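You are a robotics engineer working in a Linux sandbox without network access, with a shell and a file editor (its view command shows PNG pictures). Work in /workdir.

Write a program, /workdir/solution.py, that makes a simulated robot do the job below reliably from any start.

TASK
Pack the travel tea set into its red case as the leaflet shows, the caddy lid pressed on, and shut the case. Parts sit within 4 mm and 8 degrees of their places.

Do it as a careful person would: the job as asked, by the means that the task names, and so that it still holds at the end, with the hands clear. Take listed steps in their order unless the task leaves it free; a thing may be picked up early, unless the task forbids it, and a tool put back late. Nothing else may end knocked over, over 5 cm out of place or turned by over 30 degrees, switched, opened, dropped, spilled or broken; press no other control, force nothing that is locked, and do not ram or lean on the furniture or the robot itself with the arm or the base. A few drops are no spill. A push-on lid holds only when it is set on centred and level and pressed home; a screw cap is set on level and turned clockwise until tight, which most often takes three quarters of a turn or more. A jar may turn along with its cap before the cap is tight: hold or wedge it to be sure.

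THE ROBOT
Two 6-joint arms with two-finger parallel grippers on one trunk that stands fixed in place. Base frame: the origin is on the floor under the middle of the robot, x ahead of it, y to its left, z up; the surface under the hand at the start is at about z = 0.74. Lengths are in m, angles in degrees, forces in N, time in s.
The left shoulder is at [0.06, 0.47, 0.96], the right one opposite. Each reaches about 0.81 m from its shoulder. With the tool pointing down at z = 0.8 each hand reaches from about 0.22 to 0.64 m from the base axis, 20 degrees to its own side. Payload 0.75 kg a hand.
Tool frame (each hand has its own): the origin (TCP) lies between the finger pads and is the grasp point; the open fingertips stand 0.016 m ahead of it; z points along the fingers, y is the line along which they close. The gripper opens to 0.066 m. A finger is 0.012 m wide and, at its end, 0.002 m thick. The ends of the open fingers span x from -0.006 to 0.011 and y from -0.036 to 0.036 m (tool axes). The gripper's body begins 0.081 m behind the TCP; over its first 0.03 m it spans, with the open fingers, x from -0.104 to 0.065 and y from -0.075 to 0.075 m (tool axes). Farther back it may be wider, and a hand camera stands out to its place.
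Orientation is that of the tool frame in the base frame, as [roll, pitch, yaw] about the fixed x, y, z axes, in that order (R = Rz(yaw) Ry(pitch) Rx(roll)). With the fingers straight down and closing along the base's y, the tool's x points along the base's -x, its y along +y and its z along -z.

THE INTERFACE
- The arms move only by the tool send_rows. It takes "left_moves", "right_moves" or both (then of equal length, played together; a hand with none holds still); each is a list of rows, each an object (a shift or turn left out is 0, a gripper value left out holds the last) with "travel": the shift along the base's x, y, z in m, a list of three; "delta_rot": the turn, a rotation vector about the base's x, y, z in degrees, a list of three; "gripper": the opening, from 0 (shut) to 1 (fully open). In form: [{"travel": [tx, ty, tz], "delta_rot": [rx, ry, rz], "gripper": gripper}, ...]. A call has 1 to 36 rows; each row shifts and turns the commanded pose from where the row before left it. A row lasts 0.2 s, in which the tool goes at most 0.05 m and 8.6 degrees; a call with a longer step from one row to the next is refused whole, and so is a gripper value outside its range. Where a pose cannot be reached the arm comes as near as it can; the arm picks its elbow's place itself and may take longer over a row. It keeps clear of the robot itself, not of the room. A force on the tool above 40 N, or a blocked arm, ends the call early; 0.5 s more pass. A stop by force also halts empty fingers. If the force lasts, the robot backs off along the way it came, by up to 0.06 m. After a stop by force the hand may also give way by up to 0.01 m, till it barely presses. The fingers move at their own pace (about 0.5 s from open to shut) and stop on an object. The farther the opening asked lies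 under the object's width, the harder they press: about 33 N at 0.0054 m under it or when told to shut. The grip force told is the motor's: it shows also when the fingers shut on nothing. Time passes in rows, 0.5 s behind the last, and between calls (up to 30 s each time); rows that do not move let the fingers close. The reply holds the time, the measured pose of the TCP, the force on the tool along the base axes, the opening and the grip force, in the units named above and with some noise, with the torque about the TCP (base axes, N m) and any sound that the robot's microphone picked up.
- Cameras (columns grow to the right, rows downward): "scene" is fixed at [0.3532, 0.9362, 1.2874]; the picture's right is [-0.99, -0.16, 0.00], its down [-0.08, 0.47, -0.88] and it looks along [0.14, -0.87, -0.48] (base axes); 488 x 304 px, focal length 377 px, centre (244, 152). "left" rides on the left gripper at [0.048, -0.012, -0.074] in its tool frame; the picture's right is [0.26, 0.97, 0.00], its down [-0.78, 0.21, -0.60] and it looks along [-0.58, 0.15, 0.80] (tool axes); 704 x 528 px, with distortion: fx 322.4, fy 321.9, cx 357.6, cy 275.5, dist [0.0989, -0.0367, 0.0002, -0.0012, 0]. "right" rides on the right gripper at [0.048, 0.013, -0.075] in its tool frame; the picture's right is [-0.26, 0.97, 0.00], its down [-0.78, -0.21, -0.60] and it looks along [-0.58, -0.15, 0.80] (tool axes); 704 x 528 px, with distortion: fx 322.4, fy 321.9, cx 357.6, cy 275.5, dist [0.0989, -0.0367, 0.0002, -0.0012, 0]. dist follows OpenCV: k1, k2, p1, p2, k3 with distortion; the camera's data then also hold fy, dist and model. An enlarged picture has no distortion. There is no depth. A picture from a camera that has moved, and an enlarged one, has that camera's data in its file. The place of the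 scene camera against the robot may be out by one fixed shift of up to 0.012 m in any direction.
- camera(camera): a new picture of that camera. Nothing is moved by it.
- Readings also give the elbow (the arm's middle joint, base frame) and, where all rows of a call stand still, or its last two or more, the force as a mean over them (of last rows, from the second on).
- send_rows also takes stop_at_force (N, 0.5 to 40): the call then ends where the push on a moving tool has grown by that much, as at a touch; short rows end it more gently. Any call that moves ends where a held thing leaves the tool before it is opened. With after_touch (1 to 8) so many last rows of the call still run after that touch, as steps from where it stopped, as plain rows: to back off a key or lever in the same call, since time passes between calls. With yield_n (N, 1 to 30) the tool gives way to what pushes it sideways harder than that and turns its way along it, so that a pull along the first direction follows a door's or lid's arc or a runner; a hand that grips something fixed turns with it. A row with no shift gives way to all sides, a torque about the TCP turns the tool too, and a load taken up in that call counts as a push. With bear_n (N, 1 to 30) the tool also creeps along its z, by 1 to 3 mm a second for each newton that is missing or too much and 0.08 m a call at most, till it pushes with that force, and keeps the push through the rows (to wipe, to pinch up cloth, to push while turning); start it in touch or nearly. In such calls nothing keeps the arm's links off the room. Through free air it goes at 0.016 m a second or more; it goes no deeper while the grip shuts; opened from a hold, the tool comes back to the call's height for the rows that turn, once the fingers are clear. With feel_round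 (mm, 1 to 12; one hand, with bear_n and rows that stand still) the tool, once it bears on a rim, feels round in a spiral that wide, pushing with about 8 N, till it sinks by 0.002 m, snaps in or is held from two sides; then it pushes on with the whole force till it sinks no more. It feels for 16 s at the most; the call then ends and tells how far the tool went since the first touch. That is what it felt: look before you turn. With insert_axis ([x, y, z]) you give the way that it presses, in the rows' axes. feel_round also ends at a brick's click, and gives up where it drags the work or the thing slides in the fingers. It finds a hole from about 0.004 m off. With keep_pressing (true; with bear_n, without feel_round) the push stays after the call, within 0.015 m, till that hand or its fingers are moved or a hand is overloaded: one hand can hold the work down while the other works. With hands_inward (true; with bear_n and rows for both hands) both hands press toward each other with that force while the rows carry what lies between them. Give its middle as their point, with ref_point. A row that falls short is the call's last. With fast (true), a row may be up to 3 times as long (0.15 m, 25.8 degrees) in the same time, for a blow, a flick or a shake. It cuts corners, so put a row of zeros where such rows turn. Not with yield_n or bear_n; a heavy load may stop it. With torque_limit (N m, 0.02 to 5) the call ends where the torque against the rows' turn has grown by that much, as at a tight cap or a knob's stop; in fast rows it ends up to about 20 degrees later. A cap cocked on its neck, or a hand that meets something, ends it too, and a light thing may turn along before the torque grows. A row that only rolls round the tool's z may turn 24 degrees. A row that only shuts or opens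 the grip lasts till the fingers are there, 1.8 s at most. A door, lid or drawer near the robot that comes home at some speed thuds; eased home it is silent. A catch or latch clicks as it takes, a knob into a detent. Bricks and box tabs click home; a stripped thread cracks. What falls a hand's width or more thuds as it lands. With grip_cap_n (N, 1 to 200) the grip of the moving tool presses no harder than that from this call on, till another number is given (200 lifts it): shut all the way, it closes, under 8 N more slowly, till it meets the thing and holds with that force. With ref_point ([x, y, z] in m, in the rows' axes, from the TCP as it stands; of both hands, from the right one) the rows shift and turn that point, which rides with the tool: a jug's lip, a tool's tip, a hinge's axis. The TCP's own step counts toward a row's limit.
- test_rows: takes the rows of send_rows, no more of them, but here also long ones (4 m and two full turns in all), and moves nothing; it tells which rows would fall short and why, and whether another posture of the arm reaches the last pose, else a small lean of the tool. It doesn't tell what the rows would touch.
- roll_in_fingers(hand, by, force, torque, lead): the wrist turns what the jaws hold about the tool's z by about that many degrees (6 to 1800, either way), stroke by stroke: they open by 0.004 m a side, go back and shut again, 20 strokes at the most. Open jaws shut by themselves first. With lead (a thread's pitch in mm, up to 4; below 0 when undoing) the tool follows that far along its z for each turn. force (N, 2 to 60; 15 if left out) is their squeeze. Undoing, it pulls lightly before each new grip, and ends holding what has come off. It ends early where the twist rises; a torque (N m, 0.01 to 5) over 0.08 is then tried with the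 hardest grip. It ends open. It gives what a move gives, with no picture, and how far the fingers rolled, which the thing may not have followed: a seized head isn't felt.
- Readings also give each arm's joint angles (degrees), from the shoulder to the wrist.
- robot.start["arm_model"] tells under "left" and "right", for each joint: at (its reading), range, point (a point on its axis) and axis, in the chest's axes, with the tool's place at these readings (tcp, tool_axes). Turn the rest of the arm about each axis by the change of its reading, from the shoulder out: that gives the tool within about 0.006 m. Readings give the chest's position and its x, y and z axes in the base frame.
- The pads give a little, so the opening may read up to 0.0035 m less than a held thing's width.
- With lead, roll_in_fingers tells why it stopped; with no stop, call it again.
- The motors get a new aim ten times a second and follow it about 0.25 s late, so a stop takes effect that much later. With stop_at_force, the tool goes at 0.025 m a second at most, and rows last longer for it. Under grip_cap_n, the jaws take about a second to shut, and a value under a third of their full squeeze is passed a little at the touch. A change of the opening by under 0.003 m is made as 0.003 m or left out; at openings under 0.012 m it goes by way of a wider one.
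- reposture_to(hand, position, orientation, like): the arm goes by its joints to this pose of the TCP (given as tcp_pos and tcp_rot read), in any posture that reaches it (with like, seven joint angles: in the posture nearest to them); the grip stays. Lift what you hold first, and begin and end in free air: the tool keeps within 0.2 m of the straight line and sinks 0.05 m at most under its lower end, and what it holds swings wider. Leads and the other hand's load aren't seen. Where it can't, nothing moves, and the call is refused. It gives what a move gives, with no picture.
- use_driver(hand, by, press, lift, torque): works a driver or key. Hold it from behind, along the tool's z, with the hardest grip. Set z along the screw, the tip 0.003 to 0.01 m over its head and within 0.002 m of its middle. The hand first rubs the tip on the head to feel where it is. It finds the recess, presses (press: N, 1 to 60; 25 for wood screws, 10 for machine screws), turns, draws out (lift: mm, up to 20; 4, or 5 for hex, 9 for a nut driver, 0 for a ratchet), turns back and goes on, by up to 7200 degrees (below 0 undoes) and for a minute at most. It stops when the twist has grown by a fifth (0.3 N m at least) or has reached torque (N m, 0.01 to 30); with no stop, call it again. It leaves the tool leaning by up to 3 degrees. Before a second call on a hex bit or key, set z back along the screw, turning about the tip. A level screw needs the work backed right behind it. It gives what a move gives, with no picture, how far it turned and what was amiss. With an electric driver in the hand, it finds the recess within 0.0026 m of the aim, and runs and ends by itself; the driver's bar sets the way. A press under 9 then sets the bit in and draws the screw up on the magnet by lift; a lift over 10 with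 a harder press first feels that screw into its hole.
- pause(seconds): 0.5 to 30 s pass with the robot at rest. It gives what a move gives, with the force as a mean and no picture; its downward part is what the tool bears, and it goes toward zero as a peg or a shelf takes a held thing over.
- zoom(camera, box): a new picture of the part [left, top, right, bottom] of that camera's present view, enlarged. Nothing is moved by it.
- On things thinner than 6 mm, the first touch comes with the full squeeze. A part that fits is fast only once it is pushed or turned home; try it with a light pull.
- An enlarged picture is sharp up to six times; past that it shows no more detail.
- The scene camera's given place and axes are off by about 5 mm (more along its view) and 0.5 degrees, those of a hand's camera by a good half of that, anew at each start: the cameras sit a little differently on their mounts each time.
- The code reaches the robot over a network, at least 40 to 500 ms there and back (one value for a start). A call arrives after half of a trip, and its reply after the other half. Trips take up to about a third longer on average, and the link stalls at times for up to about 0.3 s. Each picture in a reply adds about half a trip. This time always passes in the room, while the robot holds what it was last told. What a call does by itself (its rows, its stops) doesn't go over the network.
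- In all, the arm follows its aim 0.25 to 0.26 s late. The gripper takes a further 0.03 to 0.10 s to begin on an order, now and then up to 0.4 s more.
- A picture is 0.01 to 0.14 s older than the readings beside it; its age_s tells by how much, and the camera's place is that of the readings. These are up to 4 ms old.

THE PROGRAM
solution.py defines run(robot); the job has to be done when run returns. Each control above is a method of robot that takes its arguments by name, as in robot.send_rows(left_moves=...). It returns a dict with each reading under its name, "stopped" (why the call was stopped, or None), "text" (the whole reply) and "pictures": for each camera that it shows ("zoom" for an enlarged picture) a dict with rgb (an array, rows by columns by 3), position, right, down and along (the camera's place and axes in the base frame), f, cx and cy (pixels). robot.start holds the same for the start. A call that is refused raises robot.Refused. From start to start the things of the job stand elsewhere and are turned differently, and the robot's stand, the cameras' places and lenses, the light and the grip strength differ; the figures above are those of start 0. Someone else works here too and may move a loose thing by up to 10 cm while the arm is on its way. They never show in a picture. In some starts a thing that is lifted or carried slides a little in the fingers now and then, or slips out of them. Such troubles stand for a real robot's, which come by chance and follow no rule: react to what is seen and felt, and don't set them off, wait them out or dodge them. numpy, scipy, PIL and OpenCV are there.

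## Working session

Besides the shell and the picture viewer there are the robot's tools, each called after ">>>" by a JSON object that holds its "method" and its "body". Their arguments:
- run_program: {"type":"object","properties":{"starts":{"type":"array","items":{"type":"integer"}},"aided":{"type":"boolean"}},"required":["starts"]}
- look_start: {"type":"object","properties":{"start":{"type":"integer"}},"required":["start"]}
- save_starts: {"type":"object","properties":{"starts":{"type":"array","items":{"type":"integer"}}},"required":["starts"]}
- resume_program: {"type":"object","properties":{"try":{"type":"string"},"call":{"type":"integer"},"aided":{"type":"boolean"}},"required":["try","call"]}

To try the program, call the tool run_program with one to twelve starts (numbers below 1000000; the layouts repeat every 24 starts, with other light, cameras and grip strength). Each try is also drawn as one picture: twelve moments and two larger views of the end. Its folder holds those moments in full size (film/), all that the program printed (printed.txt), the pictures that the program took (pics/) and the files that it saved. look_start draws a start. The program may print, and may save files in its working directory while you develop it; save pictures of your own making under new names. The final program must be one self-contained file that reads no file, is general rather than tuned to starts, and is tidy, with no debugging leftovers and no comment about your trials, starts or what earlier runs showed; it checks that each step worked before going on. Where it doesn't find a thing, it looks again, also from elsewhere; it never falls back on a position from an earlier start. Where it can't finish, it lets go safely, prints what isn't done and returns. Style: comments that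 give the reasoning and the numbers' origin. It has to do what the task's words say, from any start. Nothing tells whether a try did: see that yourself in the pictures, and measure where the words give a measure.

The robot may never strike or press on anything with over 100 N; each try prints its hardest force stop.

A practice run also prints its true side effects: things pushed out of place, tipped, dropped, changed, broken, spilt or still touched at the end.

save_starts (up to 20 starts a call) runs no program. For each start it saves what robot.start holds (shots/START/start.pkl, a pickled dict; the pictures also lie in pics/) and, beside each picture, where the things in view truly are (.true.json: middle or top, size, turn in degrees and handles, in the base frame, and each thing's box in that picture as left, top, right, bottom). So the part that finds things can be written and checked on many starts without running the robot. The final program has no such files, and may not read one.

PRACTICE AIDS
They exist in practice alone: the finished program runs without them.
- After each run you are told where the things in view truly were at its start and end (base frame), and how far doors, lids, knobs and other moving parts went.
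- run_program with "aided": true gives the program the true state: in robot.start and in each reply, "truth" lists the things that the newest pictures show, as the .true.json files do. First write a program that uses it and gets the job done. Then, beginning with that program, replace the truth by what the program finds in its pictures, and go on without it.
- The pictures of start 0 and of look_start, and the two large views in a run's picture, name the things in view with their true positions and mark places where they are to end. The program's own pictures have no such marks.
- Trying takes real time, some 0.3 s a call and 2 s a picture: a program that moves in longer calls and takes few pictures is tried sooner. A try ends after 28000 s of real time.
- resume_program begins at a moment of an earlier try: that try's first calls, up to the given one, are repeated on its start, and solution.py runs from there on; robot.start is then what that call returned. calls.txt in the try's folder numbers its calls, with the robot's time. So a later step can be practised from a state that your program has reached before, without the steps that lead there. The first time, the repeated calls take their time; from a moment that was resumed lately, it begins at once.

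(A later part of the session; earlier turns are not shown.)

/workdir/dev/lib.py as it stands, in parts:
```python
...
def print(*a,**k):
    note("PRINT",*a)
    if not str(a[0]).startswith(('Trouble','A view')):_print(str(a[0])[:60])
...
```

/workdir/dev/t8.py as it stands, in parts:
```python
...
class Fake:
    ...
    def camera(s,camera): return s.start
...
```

View /tmp/m1.png

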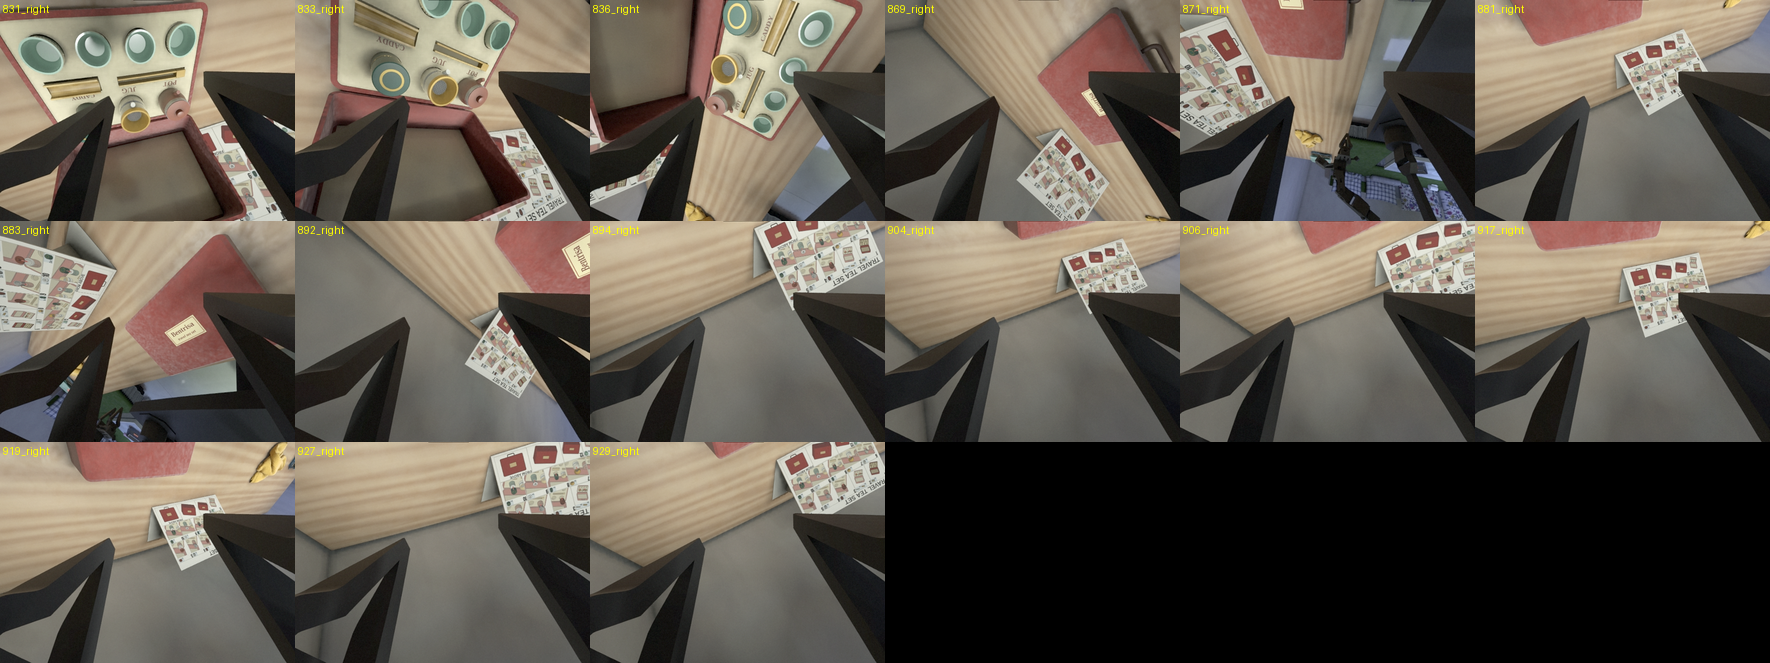

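```bash
cd /workdir && cat > dev/probe.py <<'EOF'
def run(robot):
    print('\n'.join(l for l in robot.start.get('text', '').splitlines() if l.startswith('right') or 'sound' in l or 'heard' in l))
    r = robot.camera(camera='right')
    print([(t['name'], t.get('centre'), t.get('yaw'), t.get('handles')) for t in r.get('truth', []) if 'case' in t['name']])
    robot.camera(camera='scene')
EOF
cp dev/probe.py solution.py; sed -n 150,279p src/30_arm.py
```

```text
        sizes = np.broadcast_to(radii, gaps.shape)
        for solid in solids:
            corners = solid.corners()
            near = np.all((points > corners.min(0) - 0.085) & (points < corners.max(0) + 0.085), -1)
            gaps[near] = np.minimum(gaps[near], solid.distance(points[near]) - sizes[near])
        # Only fingers and load may come down to the table.
        body = radii > 0
        return np.minimum(gaps.min(1), (points[:, body, 2] - radii[body]).min(1) - TABLE)

    # -- motion

    def read(self, reply):
        rotation = Rotation.from_euler('xyz', reply[self.side + '_tcp_rot'], degrees=True).as_matrix()
        self.joints = self.joints_for(frame(reply[self.side + '_tcp_pos'], rotation), 0 * self.errors)
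        self.opening = reply[self.side + '_opening']
        self.squeeze = reply[self.side + '_finger_force']
        self.force = np.array(reply[self.side + '_force'])

    def resting(self, joints):
        """The command under which the joints stay at these angles."""
        return joints + lags(joints)[0] + self.trim

    def send(self, aims, opening=None, pace=1.0, **options):
        """Commands the joint angles in turn."""
        poses = self.links(np.array([self.aim, *aims]), 0 * self.errors)[1]
        rows = []
        for before, after in zip(poses, poses[1:]):
            travel = after[:3, 3] - before[:3, 3]
            swing = Rotation.from_matrix(after[:3, :3] @ before[:3, :3].T).as_rotvec(degrees=True)
            count = int(max(norm(travel) / 0.049, norm(swing) / 8.5) / pace) + 1   # a row's limits
            rows += [{'travel': (travel / count).tolist(), 'delta_rot': (swing / count).tolist()}
                     for _ in range(count)]
        if opening is not None:
            rows[0]['gripper'] = float(np.clip(opening / FULL_OPEN, 0, 1))
        for first in range(0, len(rows), 36):
            try:
                reply = self.robot.send_rows(**{self.side + '_moves': rows[first:first + 36]}, **options)
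            except self.robot.Refused as refusal:
                raise Trouble(f'the {self.side} arm refused a move: {refusal}') from None
            self.read(reply)
            self.heard += ''.join(line for line in reply['text'].splitlines() if line.startswith('heard'))
            if reply['stopped'] or 'out of reach' in reply['text']:
                # A stop makes the measured pose the command, and the arm has sagged some way since.
                self.trim = np.zeros(6)
                self.aim = self.joints + (0.5 if reply['stopped'] else 1) * lags(self.joints)[0]
                raise Trouble(f'the {self.side} arm: {reply["stopped"] or "fell short"}')
        self.aim = np.array(aims[-1])

    def drive(self, path, opening=None, pace=1.0, free=True, **options):
        """Takes the joints through a list of angles; free says that the move ends out of touch.

        Each joint is commanded ahead by its friction's lag. That lead is taken back at the end,
        or the joint would creep on for seconds.
        """
        last, way, aims = self.joints, np.zeros(6), []
        for joints in path:
            moves = np.abs(joints - last) > 0.02 * DEG
            way, last = np.where(moves, np.sign(joints - last), way), np.where(moves, joints, last)
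            aims.append(self.resting(joints) + way * lags(joints)[1])
        self.send(aims + [aims[-1], aims[-1], self.resting(path[-1])], opening, pace, **options)
        if free:
            self.trim = np.clip(self.trim + np.clip(path[-1] - self.joints, -DEG, DEG), -MOST_TRIM, MOST_TRIM)

    def reckon(self):
        """Rows are relative, so the commanded pose is only reckoned. A trim that lasts shows the error in that."""
        self.aim, self.trim = self.aim - 0.3 * self.trim, 0.7 * self.trim

    def follow(self, tools, opening=None, pace=1.0, free=True, **options):
        self.drive(self.joints_for(np.reshape(tools, (-1, 4, 4))), opening, pace, free, **options)

    def glide(self, tool, step=8 * MM, free=True, **options):
        """Moves in a straight line, by one step in 0.2 s."""
        self.follow(straight(self.tool, tool, step), free=free, **options)

    def place_of(self, point):
        return carry(self.tool, np.array([point]))[0]

    def settle(self, tool, tolerance):
        """Glides to a pose, and on till the fingertips are there."""
        for _ in range(4):
            self.glide(tool)
            if norm(self.place_of(PAD) - carry(tool, PAD[None])[0]) < tolerance:
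                break
        if _ > 1: note('settle', _, (self.place_of(PAD) - carry(tool, PAD[None])[0]) / MM)  #DEV

    def nudge(self, by):
        """Shifts the command itself."""
        exact = 0 * self.errors
        self.send([self.joints_for(shifted(self.links(self.aim, exact)[1], by), exact)])

    def creep(self, point, goal, step, slack, way=-UP):
        """Takes a point of the tool's frame down to the goal, or along another way, steering it after each step.

        Going one way only, the joints follow to within 1 mm. It ends early once the command has
        gone on by slack without the tool, or the force read is more than friction can explain.
        Returns how far there is still to go.
        """
        behind = 0.0
        for _ in range(40):
            off = goal - self.place_of(point)
            left = off @ way
            TRACE.append(off)  #DEV
            if left < 0.4 * MM or behind > slack or (behind and norm(self.force) > MOST_FRICTION):
                break
            onward = min(step, 0.5 * MM + 0.7 * left)
            self.nudge(onward * way + np.clip(0.6 * (off - left * way), -MM, MM))
            gone = left - (goal - self.place_of(point)) @ way
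            # Lowering reads as about 4 N. Well below that, a step has only begun to take up the friction.
            is_stuck = gone < 0.5 * onward and self.force @ way < -2
            behind = behind + onward - gone if is_stuck else 0.0
        trace()  #DEV
        return left

    def touch_down(self, point, goal):
        """Lowers a point of the tool's frame until it bears on something at about the goal."""
        self.creep(point, goal + 2 * MM * UP, 4 * MM, 16 * MM)
        self.creep(point, goal - 3 * MM * UP, 1.5 * MM, 2 * MM)

    def bear_down(self, joints, force):
        """Commands so far past these joint angles that the fingertips push straight down with that force."""
        tools = self.links(joints + np.r_[np.zeros((1, 6)), 1e-4 * np.eye(6)], self.errors)[1]
        heights = carry(tools, PAD[None])[:, 0, 2]
        self.send([self.resting(joints) + force * (heights[0] - heights[1:]) / 1e-4 / STIFFNESS])

    def relax(self):
        """Takes back whatever the arm presses with."""
        self.send([self.resting(self.joints)])

    def set_fingers(self, opening, **options):
        self.send([self.aim, self.aim], opening, **options)
```

>>> {"method": "resume_program", "body": {"try": "064_start151", "call": 810, "aided": true}}

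```text
start 151: the program ran to its end; ended at 1325 s after 2 calls; force stops 0; side effects: none; picture: runs/067_start151/film.png
truly, at the start (base frame, m): tea case middle [0.476, -0.021, 0.756], turned -95.0 degrees; clay teapot middle [0.369, -0.31, 0.769], turned 157.0 degrees; infuser basket middle [0.444, 0.328, 0.762], turned 101.0 degrees; teapot lid middle [0.428, -0.547, 0.752], turned 20.0 degrees; porcelain jug middle [0.403, 0.214, 0.774], turned -110.0 degrees; brass strainer middle [0.578, -0.436, 0.752], turned -165.0 degrees; small tea caddy middle [0.305, 0.113, 0.77], turned 75.0 degrees; caddy stopper middle [0.519, 0.387, 0.75], turned 104.0 degrees; small tea cup middle [0.533, 0.198, 0.758], turned -10.0 degrees; small tea cup middle [0.326, 0.443, 0.758], turned 175.0 degrees; small tea cup middle [0.618, -0.234, 0.758], turned 98.0 degrees; small tea cup middle [0.526, -0.279, 0.758], turned 73.0 degrees; bamboo tongs middle [0.626, 0.309, 0.748], turned -139.0 degrees; bamboo scoop middle [0.372, -0.419, 0.748], turned -92.0 degrees; caddy lid middle [0.721, -0.285, 0.756], turned -178.0 degrees; tea case lid middle [0.669, -0.037, 0.874], turned to 102.0 degrees (shut 0.0, open 102.0)
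truly, at the end (base frame, m): tea case middle [0.476, -0.013, 0.756], turned -97.0 degrees; infuser basket middle [0.545, 0.078, 0.798], turned 123.0 degrees; porcelain jug middle [0.53, -0.014, 0.787], turned -97.0 degrees; caddy stopper middle [0.524, -0.104, 0.817], turned 143.0 degrees; small tea cup middle [0.417, 0.029, 0.772], turned -27.0 degrees; small tea cup middle [0.424, 0.102, 0.772], turned 136.0 degrees; bamboo tongs middle [0.48, 0.044, 0.771], turned -97.0 degrees; tea case lid middle [0.474, -0.013, 0.829], turned to -0.0 degrees (shut 0.0, open 102.0)
truly, parts that move: tea case lid turns from 0 (shut) to 102 (open) degrees: 102 at the start, -0 to 102 on the way, -0 at the end
right_tcp_pos: [0.3265, -0.0027, 0.8105]
right_tcp_rot: [-117.0, 8.9, -80.6]
right_force: [1.8, 7.1, -4.9]
right_torque: [0.0, 0.18, -0.01]
right_opening: 0.0202
right_finger_force: 0.2
right_joint angles: [77.6, 43.5, 0.0, 98.4, -92.5, 53.4, 56.5]
right_elbow: [0.114, -0.2259, 1.136]
right joints allow a turn about the tool's z of: [120.0, -20.0]
heard: click
[('tea case', [0.476, -0.013, 0.756], -97.0, None), ('tea case lid', [0.474, -0.013, 0.829], None, [[0.338, 0.003, 0.8]])]
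```

```bash
cd /workdir; cp keep/solution_c.py solution.py; ls runs/067_start151/pics | tail
```

```text
864_right.json
864_right.png
865_scene.json
865_scene.png
```

```bash
cd /workdir; cat > dev/probe.py <<'EOF'
def run(robot):
    print('\n'.join(l for l in robot.start.get('text', '').splitlines() if l.startswith('right') or 'heard' in l))
    for c in ('scene', 'right'):
        r = robot.camera(camera=c)
        print(c, [(t['name'], t.get('centre'), t.get('yaw'), t.get('tilt')) for t in r.get('truth', []) if 'case' in t['name'] or 'strain' in t['name'] or 'jug' in t['name']])
EOF
cp dev/probe.py solution.py; sed -n 1,148p src/30_arm.py; sed -n 1,38p src/20_things.py
```

```text
# ---------------------------------------------------------------- the arms
# Link lengths follow from arm_model. The six angles here are: the waist's heading, the upper
# arm's pitch below level, the elbow's bend, the forearm's roll, the wrist's bend and its roll.

UPPER_ARM, FOREARM, WRIST_TO_TCP = 0.3058, 0.3000, 0.1997
FOOT_TO_SHOULDER = 0.127
TOOL_IN_WRIST = np.array([[0.0, 0, 1], [0, 1, 0], [-1, 0, 0]])
DOWN = np.diag([-1.0, 1, -1])
TIP = 16 * MM                               # the fingertips stand this far ahead of the TCP
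PAD = np.array([3.9 * MM, 0, TIP])          # the middle between their edges, which are what grips
FULL_OPEN = 66 * MM
STIFFNESS = np.array([45, 260, 220, 80, 37, 10])    # N m per radian: the forces read, over the command's lead
MOST_FRICTION = 27                          # N: the most that is read in free air
MOST_TRIM = np.array([1.5, 1.7, 3, 1.5, 2, 1.5]) * DEG     # more would press on an obstacle with over 20 N

# The joints' ranges in those angles, less some room for corrections. The elbow and the wrist
# also stay off straight, where a small move of the tool needs a large one of the joints.
JOINT_LOW = np.array([-150, -150, 18, -120, 16, -168]) * DEG
JOINT_HIGH = np.array([150, -9.7, 150, 120, 122, 168]) * DEG

# What calibration finds for an arm, with the spread expected of it: the joints' zeros,
# the shift and tilt of the arm's foot, the shift and turn of the camera on its mount.
ERROR_SPREAD = np.r_[np.array([1.5, 0.7, 0.7, 3, 2, 3]) * DEG,
                     1.5 * MM, 1.5 * MM, 0.5 * MM, 0.4 * DEG, 0.4 * DEG, 0.01 * DEG,
                     [3.5 * MM] * 3, [0.3 * DEG] * 3]


def lags(joints):
    """How far the command leads the joints: to carry the arm, and for friction whichever way they move.

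    At the shoulder both grow with the wrist's distance. The figures are means over many moves.
    """
    reach = UPPER_ARM * np.cos(joints[1]) + FOREARM * np.cos(joints[1] + joints[2])
    return np.array([0, -2.4 * reach, -0.7, 0, 0.25, 0]) * DEG, np.array([0.1, 1.7 * reach, 0.35, 0.15, 0.1, 0]) * DEG


def tool_rotation(heading, tilt=0.0, lean=0.0):
    """Fingers down, swung toward the heading by tilt (about their closing line), then sideways by lean."""
    return turn('z', heading) @ turn('x', lean) @ turn('y', -np.asarray(tilt)) @ DOWN


def finger_corners(opening, side, levels):
    """Corners of one finger's cross-sections, at the given distances behind its tip."""
    levels = np.asarray(levels) * MM
    steps = np.array([0, 56, 66, 74, 90]) * MM

    def taper(*values):
        return np.interp(levels, steps, values) * MM

    xs = taper(-1.2, -21.3, -24, -24, -20), taper(8.9, 27.3, 31, 28, 20)
    ys = taper(0, 5.3, 5.3, 5.3, 5.3), taper(2.5, 24, 26, 26, 26)
    return np.concatenate([np.c_[x, side * (opening / 2 + y), TIP - levels] for x in xs for y in ys])


def hand_balls(opening):
    """The hand as balls (x, y, z, radius) in the tool's frame, measured in side views."""
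    balls = []
    for side in (-1, 1):
        corners = finger_corners(opening, side, (0, 9, 19, 30, 43, 56, 70)).reshape(4, -1, 3)
        points = np.concatenate([*corners, (corners[1] + corners[3]) / 2])
        balls.append(np.c_[points, np.zeros(len(points))])
    rail = grid((-16, 12), span(63, 21), (-87,), (18,))
    housing = grid((-90, -66, -42), (-7, 7), (-118,), (22,))
    others = np.array([(55, 13, -84, 14), (55, -13, -84, 14), (36, 0, -88, 16),
                       (-6, 0, -125, 34), (0, 0, -157, 34), (0, 0, -195, 30)])
    return np.concatenate(balls + [rail * MM, housing * MM, others * MM])


class Arm:
    """One arm: its calibrated geometry, and moves that allow for the joints' friction."""

    def __init__(self, robot, side):
        self.robot, self.side = robot, side
        self.outward = 1 if side == 'left' else -1
        start = robot.start
        self.shoulder = np.add(start['arm_model'][side]['point'][1], start['chest position'])
        self.errors = np.zeros(len(ERROR_SPREAD))
        self.read(start)
        self.mount = inverse(self.tool) @ camera_pose(start['pictures'][side])
        self.lens = Lens(start['pictures'][side])
        self.white = np.zeros(3)            # the logarithms of the foam's colour in this camera
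        self.trim = np.zeros(6)             # what the command's lead was last seen to lack
        self.aim = self.resting(self.joints)    # the commanded pose, as joint angles
        self.held = None                    # the part in the fingers,
        self.hold = None                    # its pose in the tool's frame,
        self.width = 0.0                    # and its width where it is held
        self.heard = ''                     # the sounds during its moves

    # -- geometry; errors = 0 gives the poses that the robot reads and is commanded in

    def root(self, errors):
        foot = frame(self.shoulder - FOOT_TO_SHOULDER * UP)
        return foot @ small_move(errors[6:12]) @ frame(FOOT_TO_SHOULDER * UP)

    def links(self, joints, errors):
        """Poses of the forearm, at the elbow, and of the tool."""
        q = np.moveaxis(joints + errors[:6], -1, 0)
        upper = turn('z', q[0]) @ turn('y', q[1])
        forearm = self.root(errors) @ frame(UPPER_ARM * upper[..., 0], upper @ turn('y', q[2]))
        wrist = turn('x', q[3]) @ turn('y', q[4]) @ turn('x', q[5]) @ TOOL_IN_WRIST
        return forearm, forearm @ frame([FOREARM, 0, 0] + WRIST_TO_TCP * wrist[..., 2], wrist)

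    def joints_for(self, tool, errors=None):
        """Joint angles, elbow up, for tool poses. Out of reach, the elbow comes out straight."""
        errors = self.errors if errors is None else errors
        tool = inverse(self.root(errors)) @ tool
        x, y, z = np.moveaxis(tool[..., :3, 3] - WRIST_TO_TCP * tool[..., :3, 2], -1, 0)
        far = np.clip(np.sqrt(x * x + y * y + z * z), 0.05, UPPER_ARM + FOREARM - 1e-6)
        waist = np.arctan2(y, x)
        pitch = -np.arctan2(z, np.hypot(x, y)) - np.arccos(
            (UPPER_ARM ** 2 + far ** 2 - FOREARM ** 2) / (2 * UPPER_ARM * far))
        elbow = np.arccos((far ** 2 - UPPER_ARM ** 2 - FOREARM ** 2) / (2 * UPPER_ARM * FOREARM))
        w = turn('y', -pitch - elbow) @ turn('z', -waist) @ tool[..., :3, :3] @ TOOL_IN_WRIST.T
        return np.stack([waist, pitch, elbow, np.arctan2(w[..., 1, 0], -w[..., 2, 0]),
                         np.arccos(np.clip(w[..., 0, 0], -1, 1)),
                         np.arctan2(w[..., 0, 1], w[..., 0, 2])], -1) - errors[:6]

    def leeway(self, tools):
        """How far the tightest joint stays from its limit; below zero a pose is out of reach."""
        joints = self.joints_for(tools)
        return np.minimum(joints - JOINT_LOW, JOINT_HIGH - joints).min(-1)

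    def eye_at(self, joints, errors):
        """The camera's pose: x to the picture's right, y down, z along the view."""
        mount = frame(errors[12:15]) @ self.mount @ small_move(np.r_[0, 0, 0, errors[15:18]])
        return self.links(joints, errors)[1] @ mount

    @property
    def tool(self):
        return self.links(self.joints, self.errors)[1]

    @property
    def eye(self):
        return self.eye_at(self.joints, self.errors)

    def clearance(self, tools, solids, opening, loaded=False):
        """For each tool pose, the least gap to the solids from hand and forearm, and if loaded from what is held."""
        balls = hand_balls(opening)
        if loaded and self.held:
            load = self.held.corners(np.eye(4))
            if self.held.is_bar:            # a small part would fit between its ends
                load = np.r_[load, load * (0.4, 1, 1)]
            balls = np.r_[balls, np.c_[carry(self.hold, load), np.zeros(len(load))]]
        along = grid(np.linspace(0, FOREARM, 11), (0,), (0,))
        forearm = self.links(self.joints_for(tools), self.errors)[0]
        points = np.concatenate([carry(tools, balls[:, :3]), carry(forearm, along)], 1)
        radii = np.r_[balls[:, 3], np.full(len(along), 28 * MM)]

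# ---------------------------------------------------------------- the tea set
# All sizes were measured in enlarged pictures. The case's frame lies in the middle of the
# foam's top, x to the right as the leaflet draws it and y toward the hinge.

FOAM_TOP = TABLE + 30 * MM
FOAM_HALF = np.array([150, 105]) * MM
CASE_HALF = np.array([158, 113]) * MM
HINGE = np.array([0, 114, 2]) * MM
LID_DEPTH = 82 * MM
LID_OPEN = 102 * DEG
HANDLE = np.array([0, -253, 27]) * MM       # the middle of its bar, from the hinge, lid shut

# Round holes as x, y, radius; slots as x, y, half length, half width.
HOLES = {name: np.array(size) * MM for name, size in {
    'teapot': (-98, 57.7, 28.25), 'jug': (-6, 57.7, 27.5), 'caddy': (84, 57.7, 25.7),
    'cup 1': (-108, -64.5, 24), 'cup 2': (-36, -64.5, 24),
    'cup 3': (36, -64.5, 24), 'cup 4': (108, -64.5, 24)}.items()}
HOLE_DEPTH = 16 * MM
SLOTS = {name: np.array(size) * MM for name, size in {
    'tongs': (-58, -4.4, 71.1, 9.05), 'scoop': (90, -4.4, 43.6, 15.05)}.items()}


def foam_outline():
    """The foam's edges, each run so that the bright foam lies to its right."""
    border = rectangle((0, 0), FOAM_HALF, 0, 12 * MM, 12 * MM)
    border[:, 1] *= -1
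    return np.concatenate([circle(hole[2], 0, hole[:2], count=32) for hole in HOLES.values()]
                          + [rectangle(slot[:2], slot[2:4], 0, 6 * MM, 2 * MM) for slot in SLOTS.values()]
                          + [border])


FOAM_OUTLINE = foam_outline()


def lid_pose(case, angle):
    return case @ frame(HINGE, turn('x', -angle))
```

>>> {"method": "resume_program", "body": {"try": "064_start152", "call": 840, "aided": true}}

```text
start 152: the program ran to its end; ended at 1176 s after 2 calls; force stops 0; side effects: tea lid is still touched; picture: runs/068_start152/film.png
truly, at the start (base frame, m): tea case middle [0.448, -0.129, 0.756], turned -74.0 degrees; clay teapot middle [0.372, -0.426, 0.769], turned 101.0 degrees; infuser basket middle [0.583, 0.288, 0.762], turned -93.0 degrees; teapot lid middle [0.526, -0.374, 0.752], turned 102.0 degrees; porcelain jug middle [0.4, 0.344, 0.774], turned -114.0 degrees; small tea caddy middle [0.352, 0.136, 0.77], turned 108.0 degrees; caddy stopper middle [0.369, 0.247, 0.75], turned 78.0 degrees; small tea cup middle [0.446, 0.147, 0.758], turned 155.0 degrees; small tea cup middle [0.607, 0.385, 0.758], turned 22.0 degrees; small tea cup middle [0.529, -0.51, 0.758], turned 19.0 degrees; small tea cup middle [0.526, -0.592, 0.758], turned -4.0 degrees; bamboo tongs middle [0.595, 0.151, 0.748], turned 72.0 degrees; bamboo scoop middle [0.752, -0.302, 0.748], turned 80.0 degrees; caddy lid middle [0.345, -0.519, 0.756], turned -165.0 degrees; tea case lid middle [0.634, -0.076, 0.874], turned to 102.0 degrees (shut 0.0, open 102.0)
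truly, at the end (base frame, m): tea case middle [0.449, -0.128, 0.756], turned -74.0 degrees; clay teapot middle [0.471, -0.019, 0.783], turned -74.0 degrees; infuser basket middle [0.477, -0.017, 0.798], turned -126.0 degrees; teapot lid middle [0.478, -0.016, 0.826], turned 143.0 degrees; porcelain jug middle [0.498, -0.108, 0.787], turned -74.0 degrees; brass strainer middle [0.504, -0.106, 0.818], turned 87.0 degrees; small tea caddy middle [0.529, -0.191, 0.784], turned 108.0 degrees; caddy stopper middle [0.529, -0.191, 0.817], turned 31.0 degrees; small tea cup middle [0.377, -0.11, 0.772], turned 93.0 degrees; small tea cup middle [0.357, -0.042, 0.772], turned -36.0 degrees; small tea cup middle [0.396, -0.179, 0.772], turned 65.0 degrees; small tea cup middle [0.416, -0.249, 0.772], turned 41.0 degrees; bamboo tongs middle [0.43, -0.073, 0.771], turned -74.0 degrees; tea case lid middle [0.586, -0.088, 0.898], turned to 77.1 degrees (shut 0.0, open 102.0)
truly, parts that move: tea case lid turns from 0 (shut) to 102 (open) degrees: 102 at the start, 77.1 to 102 on the way, 77.1 at the end
right_tcp_pos: [0.5258, -0.1022, 1.026]
right_tcp_rot: [-128.5, 6.3, -77.4]
right_force: [8.2, 11.1, 0.9]
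right_torque: [-0.31, 0.05, -0.25]
right_opening: 0.0074
right_finger_force: 10.3
right_joint angles: [45.4, 20.1, 0.0, 83.8, -40.1, 34.6, -29.3]
right_elbow: [0.172, -0.3569, 1.2211]
right joints allow a turn about the tool's z of: [200.0, -140.0]
scene [('tea case', [0.449, -0.128, 0.756], -74.0, 0), ('porcelain jug', [0.498, -0.108, 0.787], -74.0, 0), ('tea case lid', [0.586, -0.088, 0.898], None, None)]
right [('tea case', [0.449, -0.128, 0.756], -74.0, 0), ('porcelain jug', [0.498, -0.108, 0.787], -74.0, 0), ('brass strainer', [0.504, -0.106, 0.818], 87.0, 0), ('tea case lid', [0.586, -0.088, 0.898], None, None)]
```

```bash
cd /workdir; cp keep/solution_c.py solution.py
```

```text
(no output)
```

```bash
cd /workdir && md5sum solution.py keep/solution_c.py && ls src dev keep && wc -l src/*.py && ls -d tries/* 2>/dev/null | tail -5; ls
```

```text
dbd2ec0f683a87cf98286fa178beb11f  solution.py
dbd2ec0f683a87cf98286fa178beb11f  keep/solution_c.py
dev:
DB8.pkl
E8.pkl
P.pkl
S8.pkl
S8b.pkl
att.sh
build.py
cam.py
chk.py
chk047.txt
chk063.txt
devhead.py
fin.py
fit0.py
j.py
kin0.py
l0.png
l14.png
l15.png
l16.png
l17.png
l5.png
lag.py
last.py
last3.py
lay0.png
lay1.png
layouts.py
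leaf.png
lib.py
m.png
m1.png
m2.png
mk17.sh
mont.py
mt.py
mv.py
mv2.py
n.sh
nn.sh
null.py
o1.txt
o2.txt
parts.png
plot.py
pp.sh
probe.py
replay.py
sc0.png
sc1.png
show.py
snap.py
sp.py
spout.pkl
stop.py
sub.py
t1.py
t10.py
t100.py
t101.py
t102.py
t103.py
t104.py
t105.py
t106.py
t11.py
t110.py
t111.py
t112.py
t113.py
t114.py
t12.py
t13.py
t14.py
t15.py
t16.py
t17.py
t18.py
t19.py
t2.py
t20.py
t21.py
t22.py
t23.py
t24.py
t25.py
t26.py
t27.py
t28.py
t29.py
t3.py
t30.py
t31.py
t32.py
t33.py
t34.py
t35.py
t36.py
t37.py
t4.py
t40.py
t41.py
t42.py
t43.py
t44.py
t45.py
t46.py
t47.py
t48.py
t49.py
t5.py
t50.py
t51.py
t52.py
t53.py
t54.py
t55.py
t56.py
t57.py
t58.py
t59.py
t6.py
t60.py
t61.py
t62.py
t63.py
t64.py
t65.py
t66.py
t67.py
t68.py
t69.py
t7.py
t70.py
t71.py
t72.py
t73.py
t74.py
t8.py
t80.py
t81.py
t82.py
t83.py
t84.py
t85.py
t86.py
t87.py
t88.py
t89.py
t9.py
t90.py
t91.py
t92.py
t93.py
t94.py
t95.py
t95.sh
t96.py
t97.py
t98.py
t98.sh
t99.py
tq.py
tr.py
tro.sh
x1.py
x10.py
x11.py
x12.py
x13.py
x14.py
x15.py
x16.py
x17.py
x17.tpl
x2.py
x3.py
x4.py
x5.py
x6.py
x7.py
x8.py
x9.py

keep:
solution_b.py
solution_c.py
src_b
src_c

src:
10_geometry.py
20_things.py
30_arm.py
40_vision.py
50_finding.py
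60_scene.py
70_planning.py
80_watching.py
90_packing.py
   191 src/10_geometry.py
   245 src/20_things.py
   279 src/30_arm.py
   268 src/40_vision.py
   199 src/50_finding.py
   432 src/60_scene.py
   366 src/70_planning.py
   257 src/80_watching.py
   499 src/90_packing.py
  2736 total
dev
keep
pics
runs
shots
solution.py
src
start0
```

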